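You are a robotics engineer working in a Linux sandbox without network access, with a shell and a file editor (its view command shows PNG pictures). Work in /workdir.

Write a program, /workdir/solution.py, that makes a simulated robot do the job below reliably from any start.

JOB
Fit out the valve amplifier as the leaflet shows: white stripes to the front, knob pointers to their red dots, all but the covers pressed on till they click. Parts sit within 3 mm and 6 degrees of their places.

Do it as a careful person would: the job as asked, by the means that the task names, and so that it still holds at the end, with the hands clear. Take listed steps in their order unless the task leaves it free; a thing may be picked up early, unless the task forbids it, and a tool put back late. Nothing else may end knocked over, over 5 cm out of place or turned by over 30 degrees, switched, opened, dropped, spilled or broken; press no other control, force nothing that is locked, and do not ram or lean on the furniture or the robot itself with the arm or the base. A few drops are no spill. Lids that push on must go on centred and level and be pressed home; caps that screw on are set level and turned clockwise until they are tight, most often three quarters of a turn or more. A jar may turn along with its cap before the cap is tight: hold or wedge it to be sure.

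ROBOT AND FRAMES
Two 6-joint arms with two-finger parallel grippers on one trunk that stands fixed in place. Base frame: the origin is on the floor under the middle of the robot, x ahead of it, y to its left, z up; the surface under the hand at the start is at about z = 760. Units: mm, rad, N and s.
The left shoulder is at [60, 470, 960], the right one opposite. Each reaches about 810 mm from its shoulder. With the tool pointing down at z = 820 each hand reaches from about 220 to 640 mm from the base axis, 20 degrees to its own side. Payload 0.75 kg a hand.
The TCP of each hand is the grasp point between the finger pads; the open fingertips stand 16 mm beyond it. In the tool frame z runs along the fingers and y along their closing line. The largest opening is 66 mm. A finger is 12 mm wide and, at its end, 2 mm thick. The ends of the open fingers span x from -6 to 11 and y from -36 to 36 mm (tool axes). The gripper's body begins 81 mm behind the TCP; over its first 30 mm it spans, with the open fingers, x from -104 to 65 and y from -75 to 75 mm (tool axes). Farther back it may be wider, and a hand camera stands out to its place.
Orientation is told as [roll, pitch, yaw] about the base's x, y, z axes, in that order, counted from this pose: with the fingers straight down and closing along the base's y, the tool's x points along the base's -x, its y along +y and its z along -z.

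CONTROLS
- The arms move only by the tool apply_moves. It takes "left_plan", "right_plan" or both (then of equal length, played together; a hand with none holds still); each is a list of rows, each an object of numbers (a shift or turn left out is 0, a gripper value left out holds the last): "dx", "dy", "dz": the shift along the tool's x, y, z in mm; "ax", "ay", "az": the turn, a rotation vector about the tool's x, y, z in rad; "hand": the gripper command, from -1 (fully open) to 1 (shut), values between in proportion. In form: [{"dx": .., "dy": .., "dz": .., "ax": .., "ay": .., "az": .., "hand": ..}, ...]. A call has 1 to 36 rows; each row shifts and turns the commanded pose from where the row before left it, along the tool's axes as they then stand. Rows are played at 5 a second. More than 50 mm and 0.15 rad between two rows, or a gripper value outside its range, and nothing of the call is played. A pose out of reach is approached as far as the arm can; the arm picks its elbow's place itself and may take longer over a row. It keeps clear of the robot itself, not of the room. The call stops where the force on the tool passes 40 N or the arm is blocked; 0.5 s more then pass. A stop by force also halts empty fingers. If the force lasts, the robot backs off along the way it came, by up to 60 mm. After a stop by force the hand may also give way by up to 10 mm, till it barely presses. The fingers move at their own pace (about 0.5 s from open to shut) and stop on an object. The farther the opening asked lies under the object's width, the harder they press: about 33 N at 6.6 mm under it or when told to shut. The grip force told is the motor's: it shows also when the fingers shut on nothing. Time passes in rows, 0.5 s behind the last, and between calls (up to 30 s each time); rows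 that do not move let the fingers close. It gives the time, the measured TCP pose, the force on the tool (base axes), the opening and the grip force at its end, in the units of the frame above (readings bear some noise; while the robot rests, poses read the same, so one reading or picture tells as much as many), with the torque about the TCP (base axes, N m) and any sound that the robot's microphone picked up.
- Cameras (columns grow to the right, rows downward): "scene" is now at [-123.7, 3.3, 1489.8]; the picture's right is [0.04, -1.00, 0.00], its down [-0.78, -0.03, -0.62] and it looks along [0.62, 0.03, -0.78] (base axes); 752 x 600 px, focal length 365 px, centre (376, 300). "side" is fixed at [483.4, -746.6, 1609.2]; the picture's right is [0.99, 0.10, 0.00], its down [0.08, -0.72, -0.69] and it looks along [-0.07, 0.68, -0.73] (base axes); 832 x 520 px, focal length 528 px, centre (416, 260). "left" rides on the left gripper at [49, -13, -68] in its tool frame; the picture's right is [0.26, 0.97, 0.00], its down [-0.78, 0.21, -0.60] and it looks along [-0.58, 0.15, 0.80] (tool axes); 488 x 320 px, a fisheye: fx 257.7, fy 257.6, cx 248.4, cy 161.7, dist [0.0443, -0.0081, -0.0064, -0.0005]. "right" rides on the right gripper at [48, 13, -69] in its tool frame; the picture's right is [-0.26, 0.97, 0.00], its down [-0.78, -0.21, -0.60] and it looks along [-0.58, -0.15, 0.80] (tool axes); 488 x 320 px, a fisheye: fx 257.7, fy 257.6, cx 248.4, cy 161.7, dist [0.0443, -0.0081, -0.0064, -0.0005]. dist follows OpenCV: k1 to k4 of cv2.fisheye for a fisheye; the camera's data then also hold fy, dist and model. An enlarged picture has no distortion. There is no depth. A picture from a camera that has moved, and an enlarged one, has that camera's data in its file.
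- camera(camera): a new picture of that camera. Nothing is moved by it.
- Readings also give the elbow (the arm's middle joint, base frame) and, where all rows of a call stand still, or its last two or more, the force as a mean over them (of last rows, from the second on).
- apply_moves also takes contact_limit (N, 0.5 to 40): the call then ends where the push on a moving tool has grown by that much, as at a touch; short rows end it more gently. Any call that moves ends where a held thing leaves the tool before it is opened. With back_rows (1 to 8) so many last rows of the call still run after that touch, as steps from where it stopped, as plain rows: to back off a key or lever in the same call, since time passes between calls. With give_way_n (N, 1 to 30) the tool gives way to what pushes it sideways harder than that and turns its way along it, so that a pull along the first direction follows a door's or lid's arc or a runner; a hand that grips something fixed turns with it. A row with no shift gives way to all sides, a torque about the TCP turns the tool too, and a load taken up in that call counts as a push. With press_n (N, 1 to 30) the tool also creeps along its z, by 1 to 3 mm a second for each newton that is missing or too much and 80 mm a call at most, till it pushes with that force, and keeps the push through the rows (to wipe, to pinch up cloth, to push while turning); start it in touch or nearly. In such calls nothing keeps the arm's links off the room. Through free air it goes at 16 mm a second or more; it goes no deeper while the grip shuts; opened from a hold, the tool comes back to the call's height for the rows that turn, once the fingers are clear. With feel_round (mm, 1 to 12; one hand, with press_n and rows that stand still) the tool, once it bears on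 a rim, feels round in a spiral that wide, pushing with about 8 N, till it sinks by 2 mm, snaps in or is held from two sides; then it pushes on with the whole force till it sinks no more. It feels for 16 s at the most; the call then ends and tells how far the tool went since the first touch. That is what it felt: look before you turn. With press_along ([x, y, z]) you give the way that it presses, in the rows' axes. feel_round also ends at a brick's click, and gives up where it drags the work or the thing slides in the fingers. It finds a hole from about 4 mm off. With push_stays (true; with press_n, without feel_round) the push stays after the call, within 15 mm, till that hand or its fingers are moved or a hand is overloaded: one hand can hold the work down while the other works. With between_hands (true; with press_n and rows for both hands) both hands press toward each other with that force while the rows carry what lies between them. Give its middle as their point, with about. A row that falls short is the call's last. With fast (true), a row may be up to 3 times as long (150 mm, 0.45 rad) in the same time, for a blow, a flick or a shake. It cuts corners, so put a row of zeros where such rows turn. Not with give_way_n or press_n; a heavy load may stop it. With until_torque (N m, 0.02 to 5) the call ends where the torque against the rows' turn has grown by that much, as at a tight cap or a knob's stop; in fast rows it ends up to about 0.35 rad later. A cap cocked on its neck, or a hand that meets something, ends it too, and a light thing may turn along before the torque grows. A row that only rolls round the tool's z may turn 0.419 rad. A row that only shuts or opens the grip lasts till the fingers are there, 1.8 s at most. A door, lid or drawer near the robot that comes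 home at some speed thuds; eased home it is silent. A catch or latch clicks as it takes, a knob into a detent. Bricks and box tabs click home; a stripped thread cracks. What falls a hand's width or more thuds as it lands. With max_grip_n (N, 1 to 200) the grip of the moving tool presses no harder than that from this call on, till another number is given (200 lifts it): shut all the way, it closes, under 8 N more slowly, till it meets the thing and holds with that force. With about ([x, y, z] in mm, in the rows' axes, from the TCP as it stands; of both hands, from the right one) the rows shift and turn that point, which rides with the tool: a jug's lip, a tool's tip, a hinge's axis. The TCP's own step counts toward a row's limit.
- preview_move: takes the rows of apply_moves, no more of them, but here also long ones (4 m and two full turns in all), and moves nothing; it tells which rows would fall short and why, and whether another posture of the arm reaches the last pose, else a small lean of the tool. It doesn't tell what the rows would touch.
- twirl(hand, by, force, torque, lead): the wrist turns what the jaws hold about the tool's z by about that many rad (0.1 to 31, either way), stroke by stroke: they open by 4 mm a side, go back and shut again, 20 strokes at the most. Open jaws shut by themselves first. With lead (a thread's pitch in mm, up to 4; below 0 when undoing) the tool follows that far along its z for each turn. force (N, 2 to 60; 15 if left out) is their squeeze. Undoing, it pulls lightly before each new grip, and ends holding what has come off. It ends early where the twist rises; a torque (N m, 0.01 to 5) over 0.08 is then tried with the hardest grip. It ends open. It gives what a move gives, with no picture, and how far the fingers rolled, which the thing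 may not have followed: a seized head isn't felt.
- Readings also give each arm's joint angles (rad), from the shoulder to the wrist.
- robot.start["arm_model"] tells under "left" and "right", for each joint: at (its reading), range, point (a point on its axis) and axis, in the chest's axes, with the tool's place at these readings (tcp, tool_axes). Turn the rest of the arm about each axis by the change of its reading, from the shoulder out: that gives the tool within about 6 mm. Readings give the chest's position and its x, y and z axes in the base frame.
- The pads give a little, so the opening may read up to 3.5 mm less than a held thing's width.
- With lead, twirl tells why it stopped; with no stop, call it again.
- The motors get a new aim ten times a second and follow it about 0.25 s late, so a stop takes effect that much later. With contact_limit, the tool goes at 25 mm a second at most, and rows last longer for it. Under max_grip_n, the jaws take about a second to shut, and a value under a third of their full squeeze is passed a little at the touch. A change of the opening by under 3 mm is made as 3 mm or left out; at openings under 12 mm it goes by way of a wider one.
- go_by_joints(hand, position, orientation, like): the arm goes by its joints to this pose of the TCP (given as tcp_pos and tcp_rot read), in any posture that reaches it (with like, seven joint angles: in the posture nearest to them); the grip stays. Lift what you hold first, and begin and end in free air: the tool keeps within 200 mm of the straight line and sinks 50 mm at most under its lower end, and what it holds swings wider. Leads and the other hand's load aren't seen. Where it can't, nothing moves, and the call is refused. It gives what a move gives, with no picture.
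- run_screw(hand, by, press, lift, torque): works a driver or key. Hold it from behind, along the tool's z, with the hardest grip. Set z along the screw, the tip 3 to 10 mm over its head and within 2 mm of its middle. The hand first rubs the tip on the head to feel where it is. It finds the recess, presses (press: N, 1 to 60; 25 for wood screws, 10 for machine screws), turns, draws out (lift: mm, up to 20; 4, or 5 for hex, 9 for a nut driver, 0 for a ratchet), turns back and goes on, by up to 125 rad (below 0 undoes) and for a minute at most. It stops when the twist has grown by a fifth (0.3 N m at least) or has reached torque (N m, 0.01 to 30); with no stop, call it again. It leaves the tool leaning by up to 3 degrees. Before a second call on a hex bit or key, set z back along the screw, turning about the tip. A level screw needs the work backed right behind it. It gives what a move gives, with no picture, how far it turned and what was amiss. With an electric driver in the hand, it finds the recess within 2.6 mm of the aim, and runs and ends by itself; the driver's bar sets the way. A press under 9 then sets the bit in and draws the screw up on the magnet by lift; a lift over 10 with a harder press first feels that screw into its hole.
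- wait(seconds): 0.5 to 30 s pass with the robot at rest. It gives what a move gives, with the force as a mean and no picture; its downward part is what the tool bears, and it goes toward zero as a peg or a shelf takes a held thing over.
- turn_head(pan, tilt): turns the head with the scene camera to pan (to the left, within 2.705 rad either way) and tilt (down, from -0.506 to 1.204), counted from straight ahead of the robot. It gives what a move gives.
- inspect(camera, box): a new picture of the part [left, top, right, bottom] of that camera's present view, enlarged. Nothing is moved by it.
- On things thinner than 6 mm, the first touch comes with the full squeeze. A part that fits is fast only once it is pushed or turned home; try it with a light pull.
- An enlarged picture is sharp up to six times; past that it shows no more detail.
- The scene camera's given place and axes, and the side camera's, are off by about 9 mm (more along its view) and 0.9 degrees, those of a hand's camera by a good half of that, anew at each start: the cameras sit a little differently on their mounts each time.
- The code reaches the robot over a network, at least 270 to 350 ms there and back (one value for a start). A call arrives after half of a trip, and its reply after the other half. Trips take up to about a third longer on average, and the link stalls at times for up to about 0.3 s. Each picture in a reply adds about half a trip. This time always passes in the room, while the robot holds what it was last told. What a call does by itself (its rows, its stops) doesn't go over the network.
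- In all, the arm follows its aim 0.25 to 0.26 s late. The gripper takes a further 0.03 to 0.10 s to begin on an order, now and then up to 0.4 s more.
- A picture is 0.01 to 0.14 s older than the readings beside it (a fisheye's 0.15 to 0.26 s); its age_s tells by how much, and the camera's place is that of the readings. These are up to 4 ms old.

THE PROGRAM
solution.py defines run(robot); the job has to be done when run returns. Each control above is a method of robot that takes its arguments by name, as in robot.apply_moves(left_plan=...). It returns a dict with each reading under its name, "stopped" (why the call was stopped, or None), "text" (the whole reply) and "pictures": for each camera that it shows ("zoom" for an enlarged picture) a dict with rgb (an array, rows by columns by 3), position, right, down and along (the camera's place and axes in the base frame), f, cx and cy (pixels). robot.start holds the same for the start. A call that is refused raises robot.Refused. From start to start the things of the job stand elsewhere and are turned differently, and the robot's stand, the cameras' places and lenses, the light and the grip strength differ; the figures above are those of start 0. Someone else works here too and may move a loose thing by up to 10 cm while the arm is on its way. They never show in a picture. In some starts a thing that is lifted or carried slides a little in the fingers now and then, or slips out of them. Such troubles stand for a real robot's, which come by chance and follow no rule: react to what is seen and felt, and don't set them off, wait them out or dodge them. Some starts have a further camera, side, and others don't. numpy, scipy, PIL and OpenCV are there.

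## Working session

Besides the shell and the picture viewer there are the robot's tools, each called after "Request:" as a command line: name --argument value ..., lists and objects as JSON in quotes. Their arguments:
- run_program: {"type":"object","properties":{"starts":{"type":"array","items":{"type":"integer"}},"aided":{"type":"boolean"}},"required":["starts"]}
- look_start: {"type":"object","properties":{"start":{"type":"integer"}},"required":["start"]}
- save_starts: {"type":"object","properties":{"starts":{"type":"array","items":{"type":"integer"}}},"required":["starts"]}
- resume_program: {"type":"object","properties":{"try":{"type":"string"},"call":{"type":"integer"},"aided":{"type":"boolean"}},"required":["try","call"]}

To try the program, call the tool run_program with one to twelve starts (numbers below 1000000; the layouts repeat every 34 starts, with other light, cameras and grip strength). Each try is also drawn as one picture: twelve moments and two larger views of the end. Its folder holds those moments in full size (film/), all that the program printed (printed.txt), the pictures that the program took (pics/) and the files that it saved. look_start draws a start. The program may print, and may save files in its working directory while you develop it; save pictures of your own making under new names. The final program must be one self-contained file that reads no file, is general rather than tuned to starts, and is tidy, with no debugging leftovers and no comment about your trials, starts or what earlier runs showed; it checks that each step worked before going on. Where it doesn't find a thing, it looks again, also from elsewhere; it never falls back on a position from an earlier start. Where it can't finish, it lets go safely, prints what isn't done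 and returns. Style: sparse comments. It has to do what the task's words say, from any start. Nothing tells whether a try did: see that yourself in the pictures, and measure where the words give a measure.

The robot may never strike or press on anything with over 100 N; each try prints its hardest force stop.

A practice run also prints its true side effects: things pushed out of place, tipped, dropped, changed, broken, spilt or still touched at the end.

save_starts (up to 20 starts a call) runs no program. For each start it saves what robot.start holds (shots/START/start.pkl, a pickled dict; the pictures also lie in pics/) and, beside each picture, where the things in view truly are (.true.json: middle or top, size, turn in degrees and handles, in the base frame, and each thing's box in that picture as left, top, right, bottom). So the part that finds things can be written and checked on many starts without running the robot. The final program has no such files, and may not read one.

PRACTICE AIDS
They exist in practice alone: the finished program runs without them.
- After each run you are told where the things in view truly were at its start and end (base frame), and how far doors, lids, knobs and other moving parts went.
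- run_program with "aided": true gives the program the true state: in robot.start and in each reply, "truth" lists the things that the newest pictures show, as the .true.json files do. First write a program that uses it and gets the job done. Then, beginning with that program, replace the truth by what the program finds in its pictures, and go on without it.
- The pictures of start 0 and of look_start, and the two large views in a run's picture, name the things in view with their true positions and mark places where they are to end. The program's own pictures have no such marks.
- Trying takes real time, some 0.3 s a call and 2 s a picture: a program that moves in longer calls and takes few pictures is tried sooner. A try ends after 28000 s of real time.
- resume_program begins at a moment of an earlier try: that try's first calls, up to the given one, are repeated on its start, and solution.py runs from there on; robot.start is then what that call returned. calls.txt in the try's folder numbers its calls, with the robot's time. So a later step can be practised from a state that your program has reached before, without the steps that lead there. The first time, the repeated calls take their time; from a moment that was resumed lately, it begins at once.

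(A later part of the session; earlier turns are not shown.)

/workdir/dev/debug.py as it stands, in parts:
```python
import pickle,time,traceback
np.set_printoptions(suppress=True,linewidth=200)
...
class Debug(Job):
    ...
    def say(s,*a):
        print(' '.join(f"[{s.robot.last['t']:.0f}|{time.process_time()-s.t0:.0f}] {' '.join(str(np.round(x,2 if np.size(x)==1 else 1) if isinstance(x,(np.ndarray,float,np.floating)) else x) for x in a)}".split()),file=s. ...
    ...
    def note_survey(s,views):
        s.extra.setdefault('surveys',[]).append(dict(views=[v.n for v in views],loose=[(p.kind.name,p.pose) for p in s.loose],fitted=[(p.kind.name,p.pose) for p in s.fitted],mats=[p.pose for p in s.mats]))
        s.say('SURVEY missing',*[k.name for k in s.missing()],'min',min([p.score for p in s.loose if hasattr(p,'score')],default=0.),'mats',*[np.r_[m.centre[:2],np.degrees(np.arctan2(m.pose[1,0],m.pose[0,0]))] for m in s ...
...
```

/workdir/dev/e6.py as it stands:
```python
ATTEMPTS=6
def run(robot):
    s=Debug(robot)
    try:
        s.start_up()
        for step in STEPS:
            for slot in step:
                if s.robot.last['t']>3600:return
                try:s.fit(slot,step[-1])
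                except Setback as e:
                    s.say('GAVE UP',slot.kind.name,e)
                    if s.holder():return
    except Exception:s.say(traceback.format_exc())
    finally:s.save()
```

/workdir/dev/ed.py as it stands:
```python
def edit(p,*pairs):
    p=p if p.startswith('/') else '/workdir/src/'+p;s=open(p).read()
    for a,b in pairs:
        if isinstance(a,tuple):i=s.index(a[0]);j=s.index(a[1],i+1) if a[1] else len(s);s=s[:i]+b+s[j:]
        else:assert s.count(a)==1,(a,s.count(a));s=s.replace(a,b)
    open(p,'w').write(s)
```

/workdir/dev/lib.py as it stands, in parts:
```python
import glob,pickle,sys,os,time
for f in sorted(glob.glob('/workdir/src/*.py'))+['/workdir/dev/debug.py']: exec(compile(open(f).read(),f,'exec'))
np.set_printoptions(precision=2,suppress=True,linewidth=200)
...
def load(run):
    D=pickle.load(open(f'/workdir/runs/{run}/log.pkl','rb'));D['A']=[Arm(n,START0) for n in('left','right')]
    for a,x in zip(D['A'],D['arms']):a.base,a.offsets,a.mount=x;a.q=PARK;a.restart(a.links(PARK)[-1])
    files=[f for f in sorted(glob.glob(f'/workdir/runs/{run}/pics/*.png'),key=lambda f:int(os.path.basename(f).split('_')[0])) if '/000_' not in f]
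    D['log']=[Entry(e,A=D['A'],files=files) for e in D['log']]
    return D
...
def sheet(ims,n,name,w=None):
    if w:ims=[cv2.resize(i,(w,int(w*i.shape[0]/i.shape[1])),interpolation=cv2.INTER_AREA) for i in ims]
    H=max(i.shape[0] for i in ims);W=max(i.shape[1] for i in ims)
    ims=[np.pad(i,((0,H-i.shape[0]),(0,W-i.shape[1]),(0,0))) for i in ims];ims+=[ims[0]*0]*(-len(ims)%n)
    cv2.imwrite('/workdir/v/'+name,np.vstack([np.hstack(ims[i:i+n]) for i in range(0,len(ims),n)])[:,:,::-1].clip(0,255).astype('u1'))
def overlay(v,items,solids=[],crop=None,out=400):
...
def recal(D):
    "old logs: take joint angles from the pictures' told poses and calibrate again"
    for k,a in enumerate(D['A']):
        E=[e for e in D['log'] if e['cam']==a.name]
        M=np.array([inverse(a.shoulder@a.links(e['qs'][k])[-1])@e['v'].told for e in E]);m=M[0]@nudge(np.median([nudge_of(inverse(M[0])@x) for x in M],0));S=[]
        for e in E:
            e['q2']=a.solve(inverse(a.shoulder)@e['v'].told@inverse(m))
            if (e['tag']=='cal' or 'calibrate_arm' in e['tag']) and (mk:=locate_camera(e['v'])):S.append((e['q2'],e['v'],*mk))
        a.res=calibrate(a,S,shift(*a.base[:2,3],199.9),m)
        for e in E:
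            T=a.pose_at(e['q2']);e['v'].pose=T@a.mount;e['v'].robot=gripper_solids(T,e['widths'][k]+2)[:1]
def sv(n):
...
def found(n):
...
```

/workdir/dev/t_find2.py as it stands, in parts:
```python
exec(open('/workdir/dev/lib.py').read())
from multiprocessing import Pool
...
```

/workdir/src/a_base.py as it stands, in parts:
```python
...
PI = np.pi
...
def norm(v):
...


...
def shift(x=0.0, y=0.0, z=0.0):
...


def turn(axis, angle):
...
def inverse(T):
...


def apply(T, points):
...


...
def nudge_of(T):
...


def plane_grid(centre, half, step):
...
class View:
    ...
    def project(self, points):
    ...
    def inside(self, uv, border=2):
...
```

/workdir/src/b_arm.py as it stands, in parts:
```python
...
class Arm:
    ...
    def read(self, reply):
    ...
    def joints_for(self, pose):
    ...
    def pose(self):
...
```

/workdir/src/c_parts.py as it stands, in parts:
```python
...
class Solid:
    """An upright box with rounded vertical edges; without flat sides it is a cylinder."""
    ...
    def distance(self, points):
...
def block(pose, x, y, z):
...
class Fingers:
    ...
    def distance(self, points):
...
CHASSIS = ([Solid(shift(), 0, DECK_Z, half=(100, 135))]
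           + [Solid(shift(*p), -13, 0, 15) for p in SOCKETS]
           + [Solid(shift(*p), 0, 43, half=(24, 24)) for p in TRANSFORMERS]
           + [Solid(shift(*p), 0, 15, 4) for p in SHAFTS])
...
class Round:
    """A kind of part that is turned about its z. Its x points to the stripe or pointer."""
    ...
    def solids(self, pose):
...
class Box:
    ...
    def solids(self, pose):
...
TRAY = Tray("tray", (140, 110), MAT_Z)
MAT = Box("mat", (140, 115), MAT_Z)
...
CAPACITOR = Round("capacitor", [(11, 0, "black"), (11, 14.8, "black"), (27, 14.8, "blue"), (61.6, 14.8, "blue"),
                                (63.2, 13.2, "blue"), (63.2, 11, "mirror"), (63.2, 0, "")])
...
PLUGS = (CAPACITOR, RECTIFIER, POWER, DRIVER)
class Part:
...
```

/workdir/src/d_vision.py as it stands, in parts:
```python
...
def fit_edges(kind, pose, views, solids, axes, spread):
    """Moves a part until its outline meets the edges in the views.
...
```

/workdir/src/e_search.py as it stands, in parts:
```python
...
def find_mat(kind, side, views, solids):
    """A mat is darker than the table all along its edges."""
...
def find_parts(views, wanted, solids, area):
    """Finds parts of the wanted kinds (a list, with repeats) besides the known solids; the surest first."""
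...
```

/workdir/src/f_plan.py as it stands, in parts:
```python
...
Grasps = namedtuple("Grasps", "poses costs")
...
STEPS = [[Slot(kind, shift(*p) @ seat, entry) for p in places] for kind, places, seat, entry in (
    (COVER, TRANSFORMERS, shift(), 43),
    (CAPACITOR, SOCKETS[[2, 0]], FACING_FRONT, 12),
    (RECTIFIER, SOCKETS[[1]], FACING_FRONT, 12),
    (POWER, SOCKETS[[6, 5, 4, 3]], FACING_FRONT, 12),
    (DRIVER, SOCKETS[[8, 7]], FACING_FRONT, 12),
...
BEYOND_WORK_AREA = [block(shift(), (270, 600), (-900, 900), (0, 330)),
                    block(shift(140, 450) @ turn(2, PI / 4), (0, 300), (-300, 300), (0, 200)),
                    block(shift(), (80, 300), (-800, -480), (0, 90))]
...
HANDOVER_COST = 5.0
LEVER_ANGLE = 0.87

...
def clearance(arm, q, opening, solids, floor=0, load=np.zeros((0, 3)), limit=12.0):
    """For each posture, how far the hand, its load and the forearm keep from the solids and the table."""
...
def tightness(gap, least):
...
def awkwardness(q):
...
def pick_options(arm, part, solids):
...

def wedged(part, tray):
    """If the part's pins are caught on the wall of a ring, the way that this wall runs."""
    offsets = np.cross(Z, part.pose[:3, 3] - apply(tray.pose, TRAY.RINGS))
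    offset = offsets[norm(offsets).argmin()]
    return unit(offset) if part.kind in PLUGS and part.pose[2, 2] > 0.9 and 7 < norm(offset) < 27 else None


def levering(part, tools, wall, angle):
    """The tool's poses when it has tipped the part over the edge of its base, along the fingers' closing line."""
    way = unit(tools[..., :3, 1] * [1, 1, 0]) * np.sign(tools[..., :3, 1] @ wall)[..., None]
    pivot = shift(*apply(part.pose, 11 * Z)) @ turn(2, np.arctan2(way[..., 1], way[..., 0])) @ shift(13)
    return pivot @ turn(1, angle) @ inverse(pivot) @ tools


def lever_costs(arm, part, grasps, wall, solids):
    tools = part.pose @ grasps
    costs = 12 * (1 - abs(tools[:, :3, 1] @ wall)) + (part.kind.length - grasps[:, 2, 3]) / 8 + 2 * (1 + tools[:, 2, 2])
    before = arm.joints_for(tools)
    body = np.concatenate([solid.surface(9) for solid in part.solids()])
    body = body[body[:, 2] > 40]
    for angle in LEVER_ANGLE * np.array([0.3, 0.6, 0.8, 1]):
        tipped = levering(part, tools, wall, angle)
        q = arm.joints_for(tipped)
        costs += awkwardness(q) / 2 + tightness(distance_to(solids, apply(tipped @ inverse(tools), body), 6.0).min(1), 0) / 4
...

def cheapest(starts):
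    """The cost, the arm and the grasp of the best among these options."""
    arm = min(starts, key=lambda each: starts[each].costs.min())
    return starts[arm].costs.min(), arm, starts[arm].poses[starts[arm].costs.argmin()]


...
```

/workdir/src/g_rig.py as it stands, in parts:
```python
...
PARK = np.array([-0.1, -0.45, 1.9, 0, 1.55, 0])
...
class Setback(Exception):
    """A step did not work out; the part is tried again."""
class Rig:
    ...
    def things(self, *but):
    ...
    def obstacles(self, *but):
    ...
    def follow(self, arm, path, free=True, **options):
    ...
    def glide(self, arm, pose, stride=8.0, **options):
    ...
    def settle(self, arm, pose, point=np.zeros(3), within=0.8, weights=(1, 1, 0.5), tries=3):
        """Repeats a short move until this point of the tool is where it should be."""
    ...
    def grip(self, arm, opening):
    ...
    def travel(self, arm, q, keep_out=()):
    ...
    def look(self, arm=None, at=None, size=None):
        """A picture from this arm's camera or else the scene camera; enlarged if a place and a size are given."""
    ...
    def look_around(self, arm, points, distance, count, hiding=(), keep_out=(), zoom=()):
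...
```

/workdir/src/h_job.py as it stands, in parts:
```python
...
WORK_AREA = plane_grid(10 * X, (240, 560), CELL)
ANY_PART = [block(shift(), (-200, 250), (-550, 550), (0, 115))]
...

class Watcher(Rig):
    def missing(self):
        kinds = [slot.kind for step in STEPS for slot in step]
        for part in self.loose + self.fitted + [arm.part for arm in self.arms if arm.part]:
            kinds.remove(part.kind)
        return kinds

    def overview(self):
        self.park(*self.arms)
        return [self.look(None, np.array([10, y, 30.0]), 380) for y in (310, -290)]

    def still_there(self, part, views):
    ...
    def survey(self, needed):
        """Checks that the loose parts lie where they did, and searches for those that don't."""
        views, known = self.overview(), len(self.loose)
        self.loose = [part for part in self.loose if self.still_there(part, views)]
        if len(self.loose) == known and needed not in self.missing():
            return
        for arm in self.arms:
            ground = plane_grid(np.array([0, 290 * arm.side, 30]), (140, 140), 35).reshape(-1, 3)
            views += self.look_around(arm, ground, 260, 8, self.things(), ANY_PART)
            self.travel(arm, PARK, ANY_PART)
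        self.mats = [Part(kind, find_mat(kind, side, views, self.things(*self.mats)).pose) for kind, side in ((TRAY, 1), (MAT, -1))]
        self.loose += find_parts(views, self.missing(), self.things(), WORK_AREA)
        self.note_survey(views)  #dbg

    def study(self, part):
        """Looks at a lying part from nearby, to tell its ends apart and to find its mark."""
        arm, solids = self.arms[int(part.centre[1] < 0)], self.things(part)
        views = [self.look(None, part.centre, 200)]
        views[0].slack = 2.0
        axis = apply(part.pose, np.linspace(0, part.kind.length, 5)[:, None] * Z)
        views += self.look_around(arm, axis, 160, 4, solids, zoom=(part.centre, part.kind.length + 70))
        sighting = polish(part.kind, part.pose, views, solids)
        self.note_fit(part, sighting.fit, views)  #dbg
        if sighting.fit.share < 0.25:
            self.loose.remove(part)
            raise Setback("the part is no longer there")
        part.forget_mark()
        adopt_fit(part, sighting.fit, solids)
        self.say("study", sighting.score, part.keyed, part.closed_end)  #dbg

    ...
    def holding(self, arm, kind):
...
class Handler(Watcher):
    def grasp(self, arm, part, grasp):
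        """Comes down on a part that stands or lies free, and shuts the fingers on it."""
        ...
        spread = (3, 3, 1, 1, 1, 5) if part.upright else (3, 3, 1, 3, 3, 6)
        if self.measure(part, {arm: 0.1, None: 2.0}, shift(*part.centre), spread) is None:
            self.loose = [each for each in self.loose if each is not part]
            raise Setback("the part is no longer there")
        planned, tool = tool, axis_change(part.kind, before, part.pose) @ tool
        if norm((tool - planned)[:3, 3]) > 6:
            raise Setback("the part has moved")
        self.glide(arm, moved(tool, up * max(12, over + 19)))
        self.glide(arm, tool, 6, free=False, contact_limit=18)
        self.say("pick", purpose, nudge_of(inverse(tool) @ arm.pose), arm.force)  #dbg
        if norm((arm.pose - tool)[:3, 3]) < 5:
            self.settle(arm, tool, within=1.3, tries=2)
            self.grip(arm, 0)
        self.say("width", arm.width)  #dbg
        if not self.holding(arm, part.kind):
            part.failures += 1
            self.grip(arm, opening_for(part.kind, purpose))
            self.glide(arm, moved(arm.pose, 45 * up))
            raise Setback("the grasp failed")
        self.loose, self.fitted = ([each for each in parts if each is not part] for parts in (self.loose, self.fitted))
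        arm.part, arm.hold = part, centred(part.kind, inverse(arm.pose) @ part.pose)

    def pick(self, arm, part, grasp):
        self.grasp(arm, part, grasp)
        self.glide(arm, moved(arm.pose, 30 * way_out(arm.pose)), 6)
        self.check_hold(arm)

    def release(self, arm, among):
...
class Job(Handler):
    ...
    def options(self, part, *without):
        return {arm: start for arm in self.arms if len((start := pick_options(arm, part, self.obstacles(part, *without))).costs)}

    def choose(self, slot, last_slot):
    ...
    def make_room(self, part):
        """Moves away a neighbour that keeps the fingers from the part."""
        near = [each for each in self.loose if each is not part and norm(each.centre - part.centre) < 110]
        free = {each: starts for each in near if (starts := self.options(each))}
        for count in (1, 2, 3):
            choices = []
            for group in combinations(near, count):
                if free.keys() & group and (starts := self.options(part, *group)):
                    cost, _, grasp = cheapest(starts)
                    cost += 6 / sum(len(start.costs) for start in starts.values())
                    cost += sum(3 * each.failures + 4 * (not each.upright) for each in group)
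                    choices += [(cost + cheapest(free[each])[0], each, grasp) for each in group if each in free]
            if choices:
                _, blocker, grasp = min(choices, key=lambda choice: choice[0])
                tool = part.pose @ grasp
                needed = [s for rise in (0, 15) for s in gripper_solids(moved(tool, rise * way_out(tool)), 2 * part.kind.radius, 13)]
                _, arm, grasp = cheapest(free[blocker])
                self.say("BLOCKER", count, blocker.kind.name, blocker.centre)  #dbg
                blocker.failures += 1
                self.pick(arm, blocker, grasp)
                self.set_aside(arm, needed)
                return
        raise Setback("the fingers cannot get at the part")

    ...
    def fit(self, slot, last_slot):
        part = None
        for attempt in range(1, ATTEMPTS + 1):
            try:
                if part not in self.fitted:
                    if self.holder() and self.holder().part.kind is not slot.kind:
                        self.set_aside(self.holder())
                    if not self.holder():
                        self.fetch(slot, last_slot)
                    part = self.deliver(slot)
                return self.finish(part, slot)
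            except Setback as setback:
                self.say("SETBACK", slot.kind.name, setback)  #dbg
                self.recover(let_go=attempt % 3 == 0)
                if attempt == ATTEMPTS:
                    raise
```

```bash
cd /workdir; for r in runs/02[6-8]*; do echo $r; grep -v "] z " $r/notes.txt | cut -c1-100; done
```

```text
runs/026_start37
[150|0] power valve tool [ 1. 0.2 -0. 0.2 -1. -0. -0. 0. -1. ]
[154|0] hang part [1. 0. 0.] tilt 3 yaw 0.0 tray up 0.0 xy 0.0 F [-4. 3.6 -4.9]
[175|0] hung part [1. 0. 1.] tilt 3 yaw 0.0 tray up 0.0 xy 0.0 F [-3.3 2.2 -2.6]
[185|1] tang part [0. 0. 2.] tilt 1 yaw -1.0 tray up 0.0 xy 1.0 F [ 3.7 -4.9 -2.7]
[195|1] tang part [0. 0. 2.] tilt 1 yaw -1.0 tray up 0.0 xy 2.0 F [ 6.2 -5.8 -4. ]
[205|1] tang part [0. 0. 2.] tilt 1 yaw -1.0 tray up 0.0 xy 2.24 F [ 5.6 -5. -3.9]
[208|1] peak part [-3. 8. 1.] tilt 13 yaw 0.0 tray up 0.0 xy 2.24 F [ 3.2 -2.1 -1.5]
[222|1] cone part [3. 0. 3.] tilt 1 yaw -2.0 tray up 0.0 xy 5.39 F [ 6.1 -5.1 -2.6]
[231|1] cone part [1. 1. 4.] tilt 2 yaw -2.0 tray up 0.0 xy 6.71 F [ 5.7 -4.3 -1.8]
[241|1] cone part [1. 1. 6.] tilt 3 yaw -3.0 tray up 0.0 xy 7.21 F [ 3.9 -3.1 -0.6]
[245|1] peak part [-2. 8. 6.] tilt 11 yaw -3.0 tray up 0.0 xy 7.21 F [ 4.9 -2.2 -2.3]
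[258|1] rad part [ 1. -1. 9.] tilt 3 yaw -3.0 tray up 0.0 xy 7.81 F [ 6.8 -4.8 -2.5]
[268|1] rad part [ 1. -1. 10.] tilt 3 yaw -3.0 tray up 0.0 xy 7.81 F [ 5.1 -5.2 -1.9]
[278|1] rad part [ 1. -1. 13.] tilt 3 yaw -3.0 tray up 0.0 xy 7.81 F [ 6.5 -5.2 -1.7]
[281|1] peak part [-6. -4. 12.] tilt 11 yaw -3.0 tray up 0.0 xy 7.81 F [ 4.7 -5.5 -2.5]
[294|1] twist part [ 0. -1. 16.] tilt 4 yaw -3.0 tray up 0.0 xy 7.81 F [-4.3 4.2 1. ]
[304|1] twist part [ 0. -1. 17.] tilt 4 yaw -3.0 tray up 0.0 xy 7.81 F [-4. 5.1 0.1]
[314|1] twist part [ 0. -1. 19.] tilt 4 yaw -3.0 tray up 0.0 xy 7.81 F [-5.4 4. 0.3]
[317|1] peak part [ 2. -3. 20.] tilt 3 yaw 11.0 tray up 0.0 xy 7.81 F [-5.5 4.9 -1. ]
runs/027_start9
[143|0] capacitor tool [-0.6 0.8 0. 0.8 0.6 -0. -0. -0. -1. ]
[147|1] hang part [0. 0. 0.] tilt 1 yaw 0.0 tray up 0.0 xy 0.0 F [ 2.2 0.1 -2.2]
[168|1] hung part [-1. 0. 0.] tilt 1 yaw 0.0 tray up 0.0 xy 0.0 F [ 1.6 -0.9 -2.2]
[178|1] tang part [-1. 0. 2.] tilt 1 yaw 1.0 tray up 0.0 xy 0.0 F [ 6. -3.6 -3.6]
[188|1] tang part [-1. 0. 2.] tilt 1 yaw 0.0 tray up 0.0 xy 1.0 F [ 6.6 -4. -3.5]
[198|1] tang part [-1. 0. 2.] tilt 1 yaw 1.0 tray up 0.0 xy 1.0 F [ 5.2 -3. -4. ]
[201|1] peak part [-5. -6. 3.] tilt 14 yaw 1.0 tray up 0.0 xy 1.0 F [-4.2 3.9 1. ]
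[214|1] cone part [-1. 1. 3.] tilt 2 yaw 1.0 tray up 0.0 xy 1.0 F [ 5.9 -2.9 -3. ]
[224|1] cone part [-2. 1. 5.] tilt 2 yaw 1.0 tray up 0.0 xy 1.41 F [ 5.6 -3.6 -3.2]
[234|1] cone part [-2. 0. 6.] tilt 2 yaw 1.0 tray up 0.0 xy 1.41 F [ 6.4 -3.9 -2.1]
[237|1] peak part [-4. -4. 6.] tilt 12 yaw 1.0 tray up 0.0 xy 1.41 F [ 5.7 -4.1 -3.1]
[250|1] rad part [-1. 1. 7.] tilt 3 yaw 1.0 tray up 0.0 xy 1.41 F [-4.7 3.8 0.5]
[260|1] rad part [0. 1. 9.] tilt 3 yaw 1.0 tray up 0.0 xy 1.41 F [-4.6 4.6 1.1]
[270|1] rad part [-2. 1. 11.] tilt 3 yaw 1.0 tray up 0.0 xy 1.41 F [-4.6 3.4 0.3]
[274|1] peak part [ 3. -3. 11.] tilt 11 yaw 1.0 tray up 0.0 xy 1.41 F [-5.4 4.3 0.9]
[286|1] twist part [-1. 2. 14.] tilt 3 yaw 1.0 tray up 0.0 xy 1.41 F [-3.2 0.6 0.5]
[296|1] twist part [-1. 1. 14.] tilt 3 yaw 1.0 tray up 0.0 xy 1.41 F [-2.7 1.8 0.8]
[306|1] twist part [-1. 1. 15.] tilt 3 yaw 1.0 tray up 0.0 xy 1.41 F [-3.1 1.7 0.1]
[310|1] peak part [-1. 2. 15.] tilt 3 yaw 15.0 tray up 0.0 xy 1.41 F [-1.2 0.2 -2.7]
runs/028_start23
[139|1] rectifier valve tool [ 0.5 -0.9 0. -0.9 -0.5 -0. 0. -0. -1. ]
[143|1] hang part [-1. 0. 0.] tilt 0 yaw 0.0 tray up 0.0 xy 0.0 F [13.4 -6.6 0. ]
[164|1] hung part [0. 0. 0.] tilt 0 yaw 0.0 tray up 0.0 xy 1.0 F [ 7.9 -3.9 -1.6]
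[174|1] tang part [-1. 0. 2.] tilt 1 yaw -2.0 tray up 0.0 xy 5.39 F [12.6 -7.1 -0.6]
[184|1] tang part [-3. -3. 3.] tilt 1 yaw -5.0 tray up 0.0 xy 7.28 F [10. -8.2 -1. ]
[194|1] tang part [-1. -2. 4.] tilt 0 yaw -6.0 tray up 0.0 xy 13.0 F [ 5.9 -3.2 -1.9]
[198|1] peak part [-2. 6. 4.] tilt 10 yaw -6.0 tray up 0.0 xy 13.0 F [12.9 -7.2 -2.9]
[211|1] cone part [ 2. -5. 7.] tilt 8 yaw -9.0 tray up 0.0 xy 27.0 F [-13.1 6.3 -0.4]
[221|1] cone part [ 0. 0. 11.] tilt 10 yaw -7.0 tray up 0.0 xy 37.48 F [-13. 5.6 -0.5]
[231|1] cone part [ 2. 0. 15.] tilt 10 yaw -7.0 tray up 0.0 xy 37.48 F [-12.7 6.6 -0.6]
[234|1] peak part [ 1. 7. 14.] tilt 5 yaw -7.0 tray up 0.0 xy 37.48 F [ 3.7 -2.2 0.1]
[248|1] rad part [ 0. -1. 17.] tilt 10 yaw -7.0 tray up 0.0 xy 37.48 F [14.8 -6.8 -1.1]
[258|1] rad part [-1. 0. 11.] tilt 10 yaw -9.0 tray up 0.0 xy 37.48 F [14.2 -8.2 -1.3]
[268|1] rad part [ 0. -1. 13.] tilt 10 yaw -9.0 tray up 0.0 xy 37.48 F [14.9 -8.1 -1. ]
[271|1] peak part [-8. 0. 13.] tilt 14 yaw -7.0 tray up 0.0 xy 37.48 F [10.1 -6.3 -0.7]
[284|1] twist part [ 0. -1. 19.] tilt 10 yaw -9.0 tray up 0.0 xy 37.48 F [-1.7 1.1 1. ]
```

```bash
cd /workdir && python3 - <<'E'
exec(open('dev/ed.py').read())
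edit('f_plan.py',
(("def wedged(","def cheapest("),'''def wedged(part, tray):
    """Whether the part stands with its pins caught on the wall of a ring."""
    offset = norm((part.pose[:3, 3] - apply(tray.pose, TRAY.RINGS))[:, :2]).min()
    return part.kind in PLUGS and part.pose[2, 2] > 0.9 and 7 < offset < 27


def wobble(foot, phases, leans):
    """Motions that lean a standing part about its pins, toward each of these sides."""
    pivot = shift(*foot + 6 * Z)
    return pivot @ turn(2, phases) @ turn(1, WOBBLE * leans) @ turn(2, -phases) @ inverse(pivot)


def wobble_options(arm, part, solids):
    poses, costs = pick_options(arm, part, solids)
    costs = costs + 10 * (1 + poses[:, 2, 2])
    for motion in wobble(part.pose[:3, 3], np.arange(6) * PI / 3, 1) if len(costs) else ():
        q = arm.joints_for(motion @ part.pose @ poses)
        costs += (awkwardness(q) + tightness(clearance(arm, q, 2 * part.kind.radius, solids, limit=7), 1)) / 3
    best = costs < costs.min(initial=np.inf) + 2
    return Grasps(poses[best], costs[best])


'''),("LEVER_ANGLE = 0.87","WOBBLE = 0.21"))
E
cat > /tmp/e.py <<'E'
exec(open('/workdir/dev/lib.py').read())
for n in (3,4,7,9,10,23,44):
    F,M=found(n);_,_,A=sv(n)
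    for p in F:
        if not wedged(p,M[0]):continue
        so=CHASSIS+BEYOND_WORK_AREA+[s for o in F+M if o is not p and (o.kind not in PLUGS or PLUGS.index(o.kind)>=PLUGS.index(p.kind)) for s in o.solids()]+[s for st in STEPS[:PLUGS.index(p.kind)+1] for sl in st for s in sl.kind.solids(sl.pose)]
        t=time.time();o=wobble_options(A[0],p,so);print(n,p.kind.name,len(o.costs),len(pick_options(A[0],p,so).costs),round(time.time()-t,1))
        for i in np.argsort(o.costs)[:2]:
            g=o.poses[i];T=p.pose@g
            print('   ',o.costs[i].round(1),'h',g[2,3].round(),'tilt',np.degrees(np.arccos(-g[2,2])).round(),A[0].joints_for(T))
E
python3 /tmp/e.py
```

```text
3 power valve 89 339 2.6
    0.0 h 74.0 tilt 0.0 [0.73 0.39 1.79 0.   0.97 1.61]
    0.0 h 74.0 tilt 0.0 [ 0.74  0.4   1.78  0.    0.97 -1.25]
4 power valve 59 307 2.4
    0.0 h 74.0 tilt 0.0 [ 0.44  0.39  1.78 -0.07  0.97  1.42]
    0.0 h 74.0 tilt 0.0 [ 0.46  0.39  1.78 -0.07  0.97 -1.44]
7 rectifier valve 37 245 1.1
    0.5 h 72.0 tilt 15.0 [ 0.44  0.66  1.35  0.07  0.85 -0.07]
    0.5 h 72.0 tilt 15.0 [ 0.47  0.66  1.34 -0.03  0.86  0.27]
9 capacitor 86 312 2.4
    0.0 h 61.0 tilt 0.0 [ 0.62  0.16  2.2   0.07  0.77 -0.61]
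    0.0 h 61.0 tilt 0.0 [ 0.62  0.17  2.2   0.07  0.77 -0.35]
9 power valve 96 346 2.3
    0.0 h 74.0 tilt 0.0 [ 0.33  0.49  1.61  0.05  1.03 -2.42]
    0.0 h 61.0 tilt 0.0 [ 0.33  0.51  1.62  0.05  1.   -2.42]
10 capacitor 0 48 1.2
10 driver valve 147 439 2.2
    0.0 h 52.0 tilt 0.0 [ 0.55  0.48  1.73 -0.05  0.97  2.23]
    0.0 h 45.0 tilt 0.0 [ 0.55  0.49  1.74 -0.05  0.95  2.23]
23 rectifier valve 32 219 1.1
    0.8 h 70.0 tilt 15.0 [ 0.55  0.72  1.24 -0.11  0.95 -2.52]
    0.9 h 72.0 tilt 15.0 [ 0.52  0.72  1.23 -0.03  0.92  0.28]
44 capacitor 0 52 1.1
44 driver valve 145 437 2.2
    0.0 h 45.0 tilt 0.0 [ 0.55  0.49  1.74 -0.04  0.94  1.73]
    0.0 h 52.0 tilt 0.0 [ 0.55  0.48  1.73 -0.04  0.96  1.73]
```

```bash
cd /workdir && cat > /tmp/e.py <<'E'
exec(open('/workdir/dev/lib.py').read())
for n in (10,44):
    F,M=found(n);_,_,A=sv(n);arm=A[0];print(arm.base[:3,3])
    p=[p for p in F if wedged(p,M[0]) and p.kind is CAPACITOR][0]
    so=CHASSIS+BEYOND_WORK_AREA+[s for o in F+M if o is not p for s in o.solids()]
    o=pick_options(arm,p,so)
    for i in np.argsort(o.costs)[:16:2]:
        g=o.poses[i];T=p.pose@g;q=arm.joints_for(wobble(p.pose[:3,3],np.arange(6)*PI/3,1)@T)
        print('   ',o.costs[i].round(1),'h',g[2,3].round(),'tilt',np.degrees(np.arccos(-g[2,2])).round(),arm.joints_for(T),q[:,2],q[:,1].max().round(2),clearance(arm,q,30,so).min().round())
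E
python3 /tmp/e.py; python3 -c "
import pickle;s=pickle.load(open('/workdir/shots/0/start.pkl','rb'));print(s['arm_model']['left']['range'])"
```

```text
[-424.09  447.98  200.87]
    0.1 h 38.0 tilt 15.0 [ 0.19  0.73  1.34 -0.21  0.86 -2.6 ] [1.01 1.23 1.51 1.6  1.43 1.13] 0.89 -11.0
    0.1 h 49.0 tilt 15.0 [ 0.19  0.71  1.34 -0.21  0.89 -2.6 ] [0.98 1.21 1.51 1.6  1.43 1.12] 0.89 -13.0
    0.1 h 49.0 tilt 15.0 [ 0.22  0.74  1.28 -0.28  0.96 -2.29] [0.91 1.16 1.47 1.56 1.37 1.05] 0.92 -11.0
    0.1 h 49.0 tilt 15.0 [ 0.24  0.78  1.21 -0.32  1.06 -2.  ] [0.79 1.08 1.41 1.5  1.3  0.95] 0.99 -7.0
    0.1 h 60.0 tilt 15.0 [ 0.24  0.76  1.2  -0.31  1.08 -2.01] [0.76 1.06 1.41 1.5  1.29 0.93] 0.99 -9.0
    0.1 h 49.0 tilt 15.0 [ 0.25  0.83  1.11 -0.33  1.17 -1.74] [0.62 0.97 1.33 1.42 1.2  0.82] 1.08 -11.0
    0.2 h 36.0 tilt 30.0 [ 0.24  0.65  1.59 -0.6   0.52 -2.21] [1.35 1.51 1.73 1.78 1.65 1.43] 0.74 -9.0
    0.2 h 47.0 tilt 30.0 [ 0.24  0.62  1.59 -0.57  0.54 -2.24] [1.33 1.5  1.74 1.79 1.65 1.42] 0.72 -12.0
[-424.55  447.25  200.92]
    0.1 h 49.0 tilt 15.0 [ 0.25  0.81  1.15 -0.34  1.13 -1.82] [0.69 1.01 1.36 1.45 1.24 0.87] 1.04 -9.0
    0.1 h 38.0 tilt 15.0 [ 0.21  0.74  1.31 -0.27  0.91 -2.38] [0.97 1.2  1.49 1.57 1.39 1.1 ] 0.91 -9.0
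    0.1 h 60.0 tilt 15.0 [ 0.21  0.71  1.3  -0.26  0.95 -2.39] [0.91 1.17 1.49 1.59 1.39 1.06] 0.9 -13.0
    0.1 h 38.0 tilt 15.0 [ 0.23  0.78  1.24 -0.32  1.   -2.08] [0.87 1.13 1.43 1.51 1.33 1.01] 0.96 -7.0
    0.1 h 60.0 tilt 15.0 [ 0.25  0.79  1.14 -0.33  1.15 -1.83] [0.65 1.   1.36 1.46 1.24 0.84] 1.04 -11.0
    0.1 h 49.0 tilt 15.0 [ 0.19  0.7   1.35 -0.19  0.87 -2.71] [1.   1.23 1.52 1.62 1.44 1.13] 0.87 -13.0
    0.1 h 38.0 tilt 15.0 [ 0.25  0.88  1.04 -0.34  1.22 -1.57] [0.52 0.91 1.27 1.36 1.14 0.74] 1.15 -10.0
    0.2 h 58.0 tilt 30.0 [ 0.23  0.59  1.61 -0.5   0.52 -2.4 ] [1.33 1.51 1.76 1.82 1.68 1.43] 0.7 -7.0
[[-3.05433, 3.05433], [-1.81514, 1.22173], [0.0, 0.0], [0.03491, 3.10669], [-3.05433, 3.05433], [-1.8326, 2.19911], [-3.05433, 3.05433]]
```

```bash
cd /workdir && python3 - <<'E'
exec(open('/workdir/dev/lib.py').read())
ims=[]
for n in range(0,36):
    s=pickle.load(open(f'shots/{n}/start.pkl','rb'));im=s['pictures']['scene']['rgb'][40:400].copy();cv2.putText(im,str(n),(5,30),0,1,(0,255,0),2);ims.append(im)
sheet(ims[:24],4,'a.png',w=470)
E
```

```text
(no output)
```

View /workdir/v/a.png

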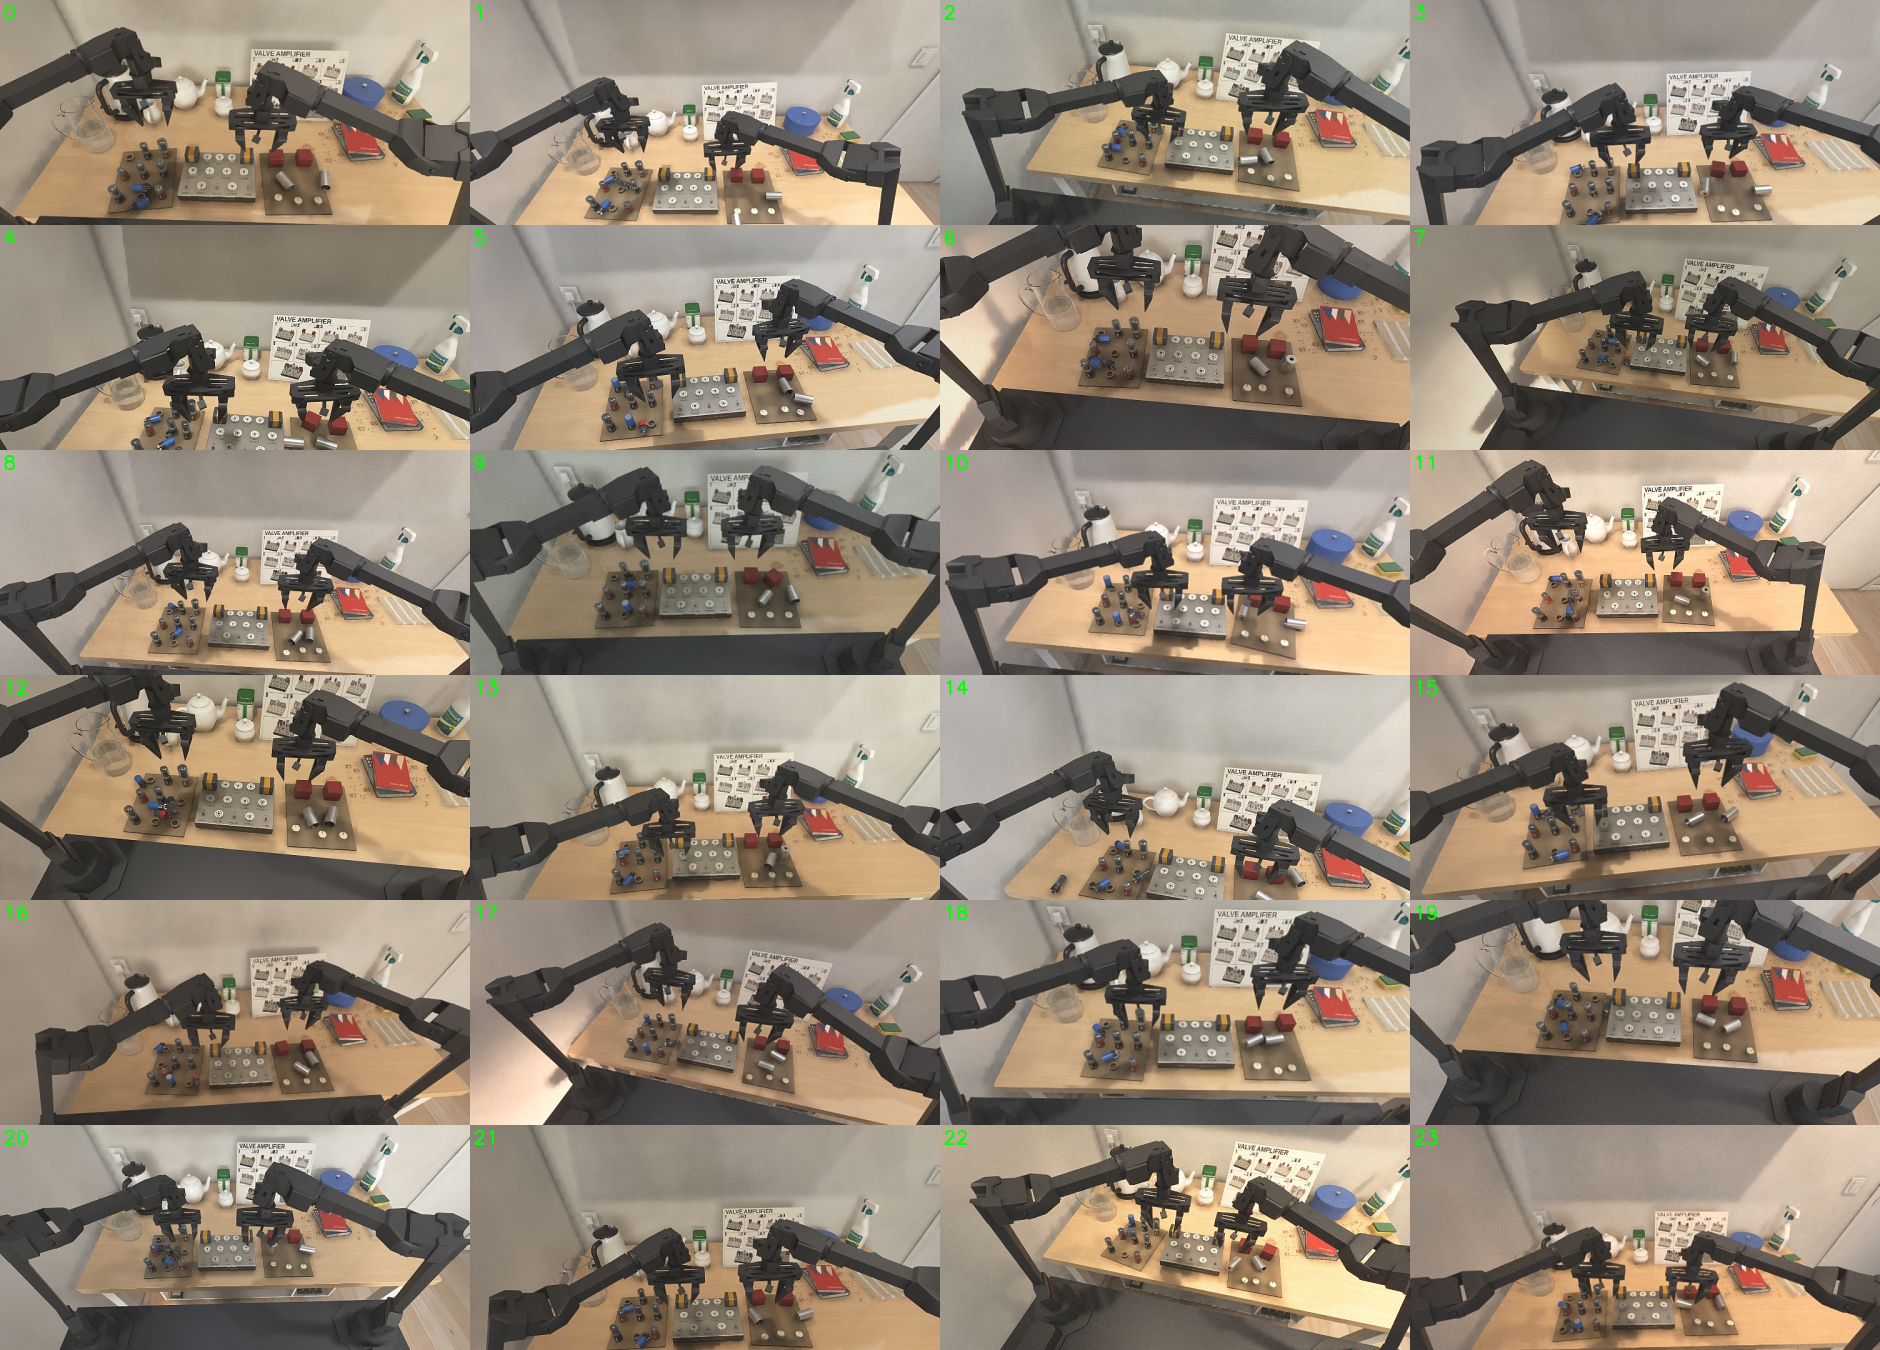

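```bash
cd /workdir && python3 - <<'E'
exec(open('/workdir/dev/lib.py').read())
ims=[];J=Round('j',[(0,0,'a'),(0,68,'b'),(190,68,'c'),(190,0,'')]);c=np.array([163,520,95.])
for run in ['025_start2','025_start6','025_start8','025_start13']:
    D=load(run)
    for e in D['log'][:45]:
        v=e['v']
        if e['cam']!='scene' and v.inside(v.project(c+[[0,0,60],[0,0,-60]]),10).all() and norm(v.pose[:3,3]-c)<600:ims.append(overlay(v,[(J,shift(163,520))],[],(c,330),260))
print(len(ims));sheet(ims[:12],6,'a.png')
E
```

```text
7
```

View /workdir/v/a.png

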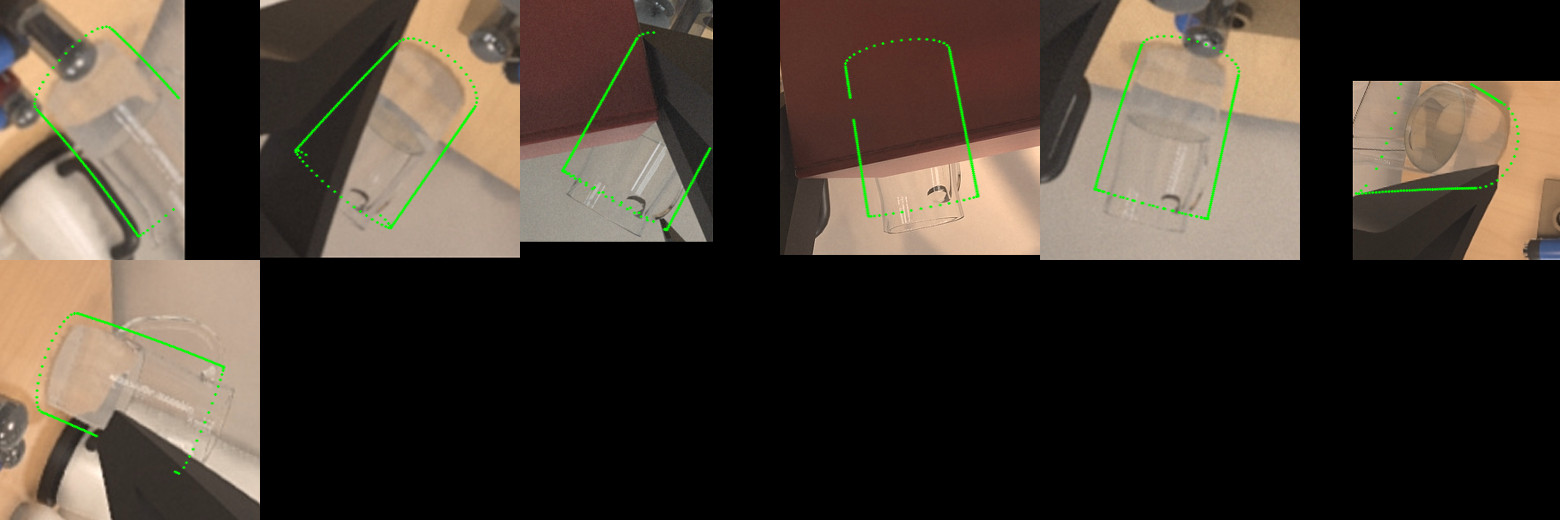

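```bash
cd /workdir && python3 - <<'E'
exec(open('dev/ed.py').read())
edit('f_plan.py',("block(shift(140, 450) @ turn(2, PI / 4), (0, 300), (-300, 300), (0, 200)),","Solid(shift(263, 670), 0, 220, 68, (100, 150)),"))
edit('h_job.py',
(("        for arm in self.arms:\n            ground =","    def study"),'''        for _ in range(3 if self.searches == 0 else 1):
            self.search(list(views))
            if not self.missing():
                break

    def search(self, views):
        self.searches += 1
        for arm in self.arms:
            ground = plane_grid(np.array([0, 290 * arm.side, 30]), (140, 140), 35).reshape(-1, 3)
            views += self.look_around(arm, ground, 260, 8, self.things(), ANY_PART)
            self.travel(arm, PARK, ANY_PART)
        self.mats = [Part(kind, find_mat(kind, side, views, self.things(*self.mats)).pose) for kind, side in ((TRAY, 1), (MAT, -1))]
        self.loose += find_parts(views, self.missing(), self.things(), WORK_AREA)
        self.note_survey(views)  #dbg

    def track_tray(self, arm, spot):
        """Follows the tray and what lies on it after it may have swung about this spot; tells how far the spot is lifted."""
        tray = self.mats[0]
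        views = [self.look(arm), self.look(None, tray.centre, 330)]
        fits = [fit_edges(TRAY, shift(*spot) @ turn(2, yaw) @ shift(*-spot) @ tray.pose, views, self.things(tray), shift(*spot),
                          (3, 3, 4, 2, 2, 2)) for yaw in (0, 0.06, -0.06, 0.12, -0.12)]
        fit = max(fits, key=lambda each: each.share)
        lift = apply(fit.pose @ inverse(tray.pose), spot)[2] - spot[2]
        self.say("tray", fit.share, fit.count, nudge_of(inverse(tray.pose) @ fit.pose), lift, arm.force)  #dbg
        if fit.share < 0.25:
            return 0.0
        motion = shift(*fit.pose[:2, 3]) @ turn(2, np.arctan2(fit.pose[1, 0], fit.pose[0, 0])) @ inverse(tray.pose)
        for each in [part for part in self.loose if tray.solids()[0].distance(part.centre * [1, 1, 0] + Z) < 0] + [tray]:
            each.pose = motion @ each.pose
        return lift

'''),
("class Watcher(Rig):\n","class Watcher(Rig):\n    searches = 0\n\n"),
("""        self.glide(arm, tool, 6, free=False, contact_limit=18)
""","""        untouched = self.glide(arm, tool, 6, free=False, contact_limit=18) and arm.force[2] < 8
"""),
("""        if norm((arm.pose - tool)[:3, 3]) < 5:
            self.settle(arm, tool, within=1.3, tries=2)
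            self.grip(arm, 0)
""","""        if untouched:
            self.settle(arm, tool, within=1.3)
        if norm((arm.pose - tool)[:3, 3]) < 6:
            self.grip(arm, 0)
"""),
("""    def pick(self, arm, part, grasp):
        self.grasp(arm, part, grasp)
""",'''    def work_loose(self, arm):
        """Wobbles a wedged part under a light pull, until it rises without the tray."""
        start, foot = arm.pose, arm.part.pose[:3, 3]
        steps = np.arange(1, 36)
        leans = np.minimum(np.minimum(steps, 35 - steps) / 3, 1)
        for count in range(1, 17):
            raised = shift(z=min(1 + 3 * count, 15))
            self.follow(arm, arm.joints_for(raised @ wobble(foot, (-1) ** count * steps * PI / 6, leans) @ start), free=False)
            trial = count >= 5 and count % 2
            if trial:
                self.glide(arm, shift(z=25) @ start, 3, free=False)
            self.say("wobble", count, (arm.pose - start)[:3, 3], arm.width)  #dbg
            if self.track_tray(arm, foot) < 3 and trial and arm.force[2] > -7.5 or not self.holding(arm, arm.part.kind):
                return
        self.glide(arm, shift(z=8) @ start, 3, free=False)
        self.release(arm, self.loose)
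        raise Setback("the part is stuck in the tray")

    def pick(self, arm, part, grasp):
        self.grasp(arm, part, grasp)
        if wedged(part, self.mats[0]):
            self.work_loose(arm)
'''),
("""        return {arm: start for arm in self.arms if len((start := pick_options(arm, part, self.obstacles(part, *without))).costs)}
""","""        find = wobble_options if wedged(part, self.mats[0]) else pick_options
        return {arm: start for arm in self.arms if len((start := find(arm, part, self.obstacles(part, *without))).costs)}
"""),
("3 * each.failures + 4 * (not each.upright) for","3 * each.failures + 4 * (not each.upright) + 6 * wedged(each, self.mats[0]) for"),
("""            except Setback as setback:
                self.say("SETBACK", slot.kind.name, setback)  #dbg
""","""            except (Setback, self.robot.Refused):
                self.say("SETBACK", slot.kind.name, sys.exc_info()[1])  #dbg
"""))
edit('/workdir/dev/debug.py',("import pickle,time","import sys,pickle,time"))
E
cat > /tmp/e.py <<'E'
exec(open('/workdir/dev/lib.py').read())
for n in (10,44):
    F,M=found(n);_,_,A=sv(n);arm=A[0]
    p=[p for p in F if wedged(p,M[0]) and p.kind is CAPACITOR][0]
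    so=CHASSIS+BEYOND_WORK_AREA+[s for o in F+M if o is not p for s in o.solids()]
    print(wobble_options(arm,p,so).costs,wobble_options(A[1],p,so).costs)
E
python3 /tmp/e.py; sed -i 's/>3600/>3000/' dev/e6.py; sh b.sh
rm -rf runs/00* runs/01[0-4]* runs/01[6-9]*
```

```text
[0.81 2.04 2.16 2.17] []
[1.21 1.2  1.6 ] []
```

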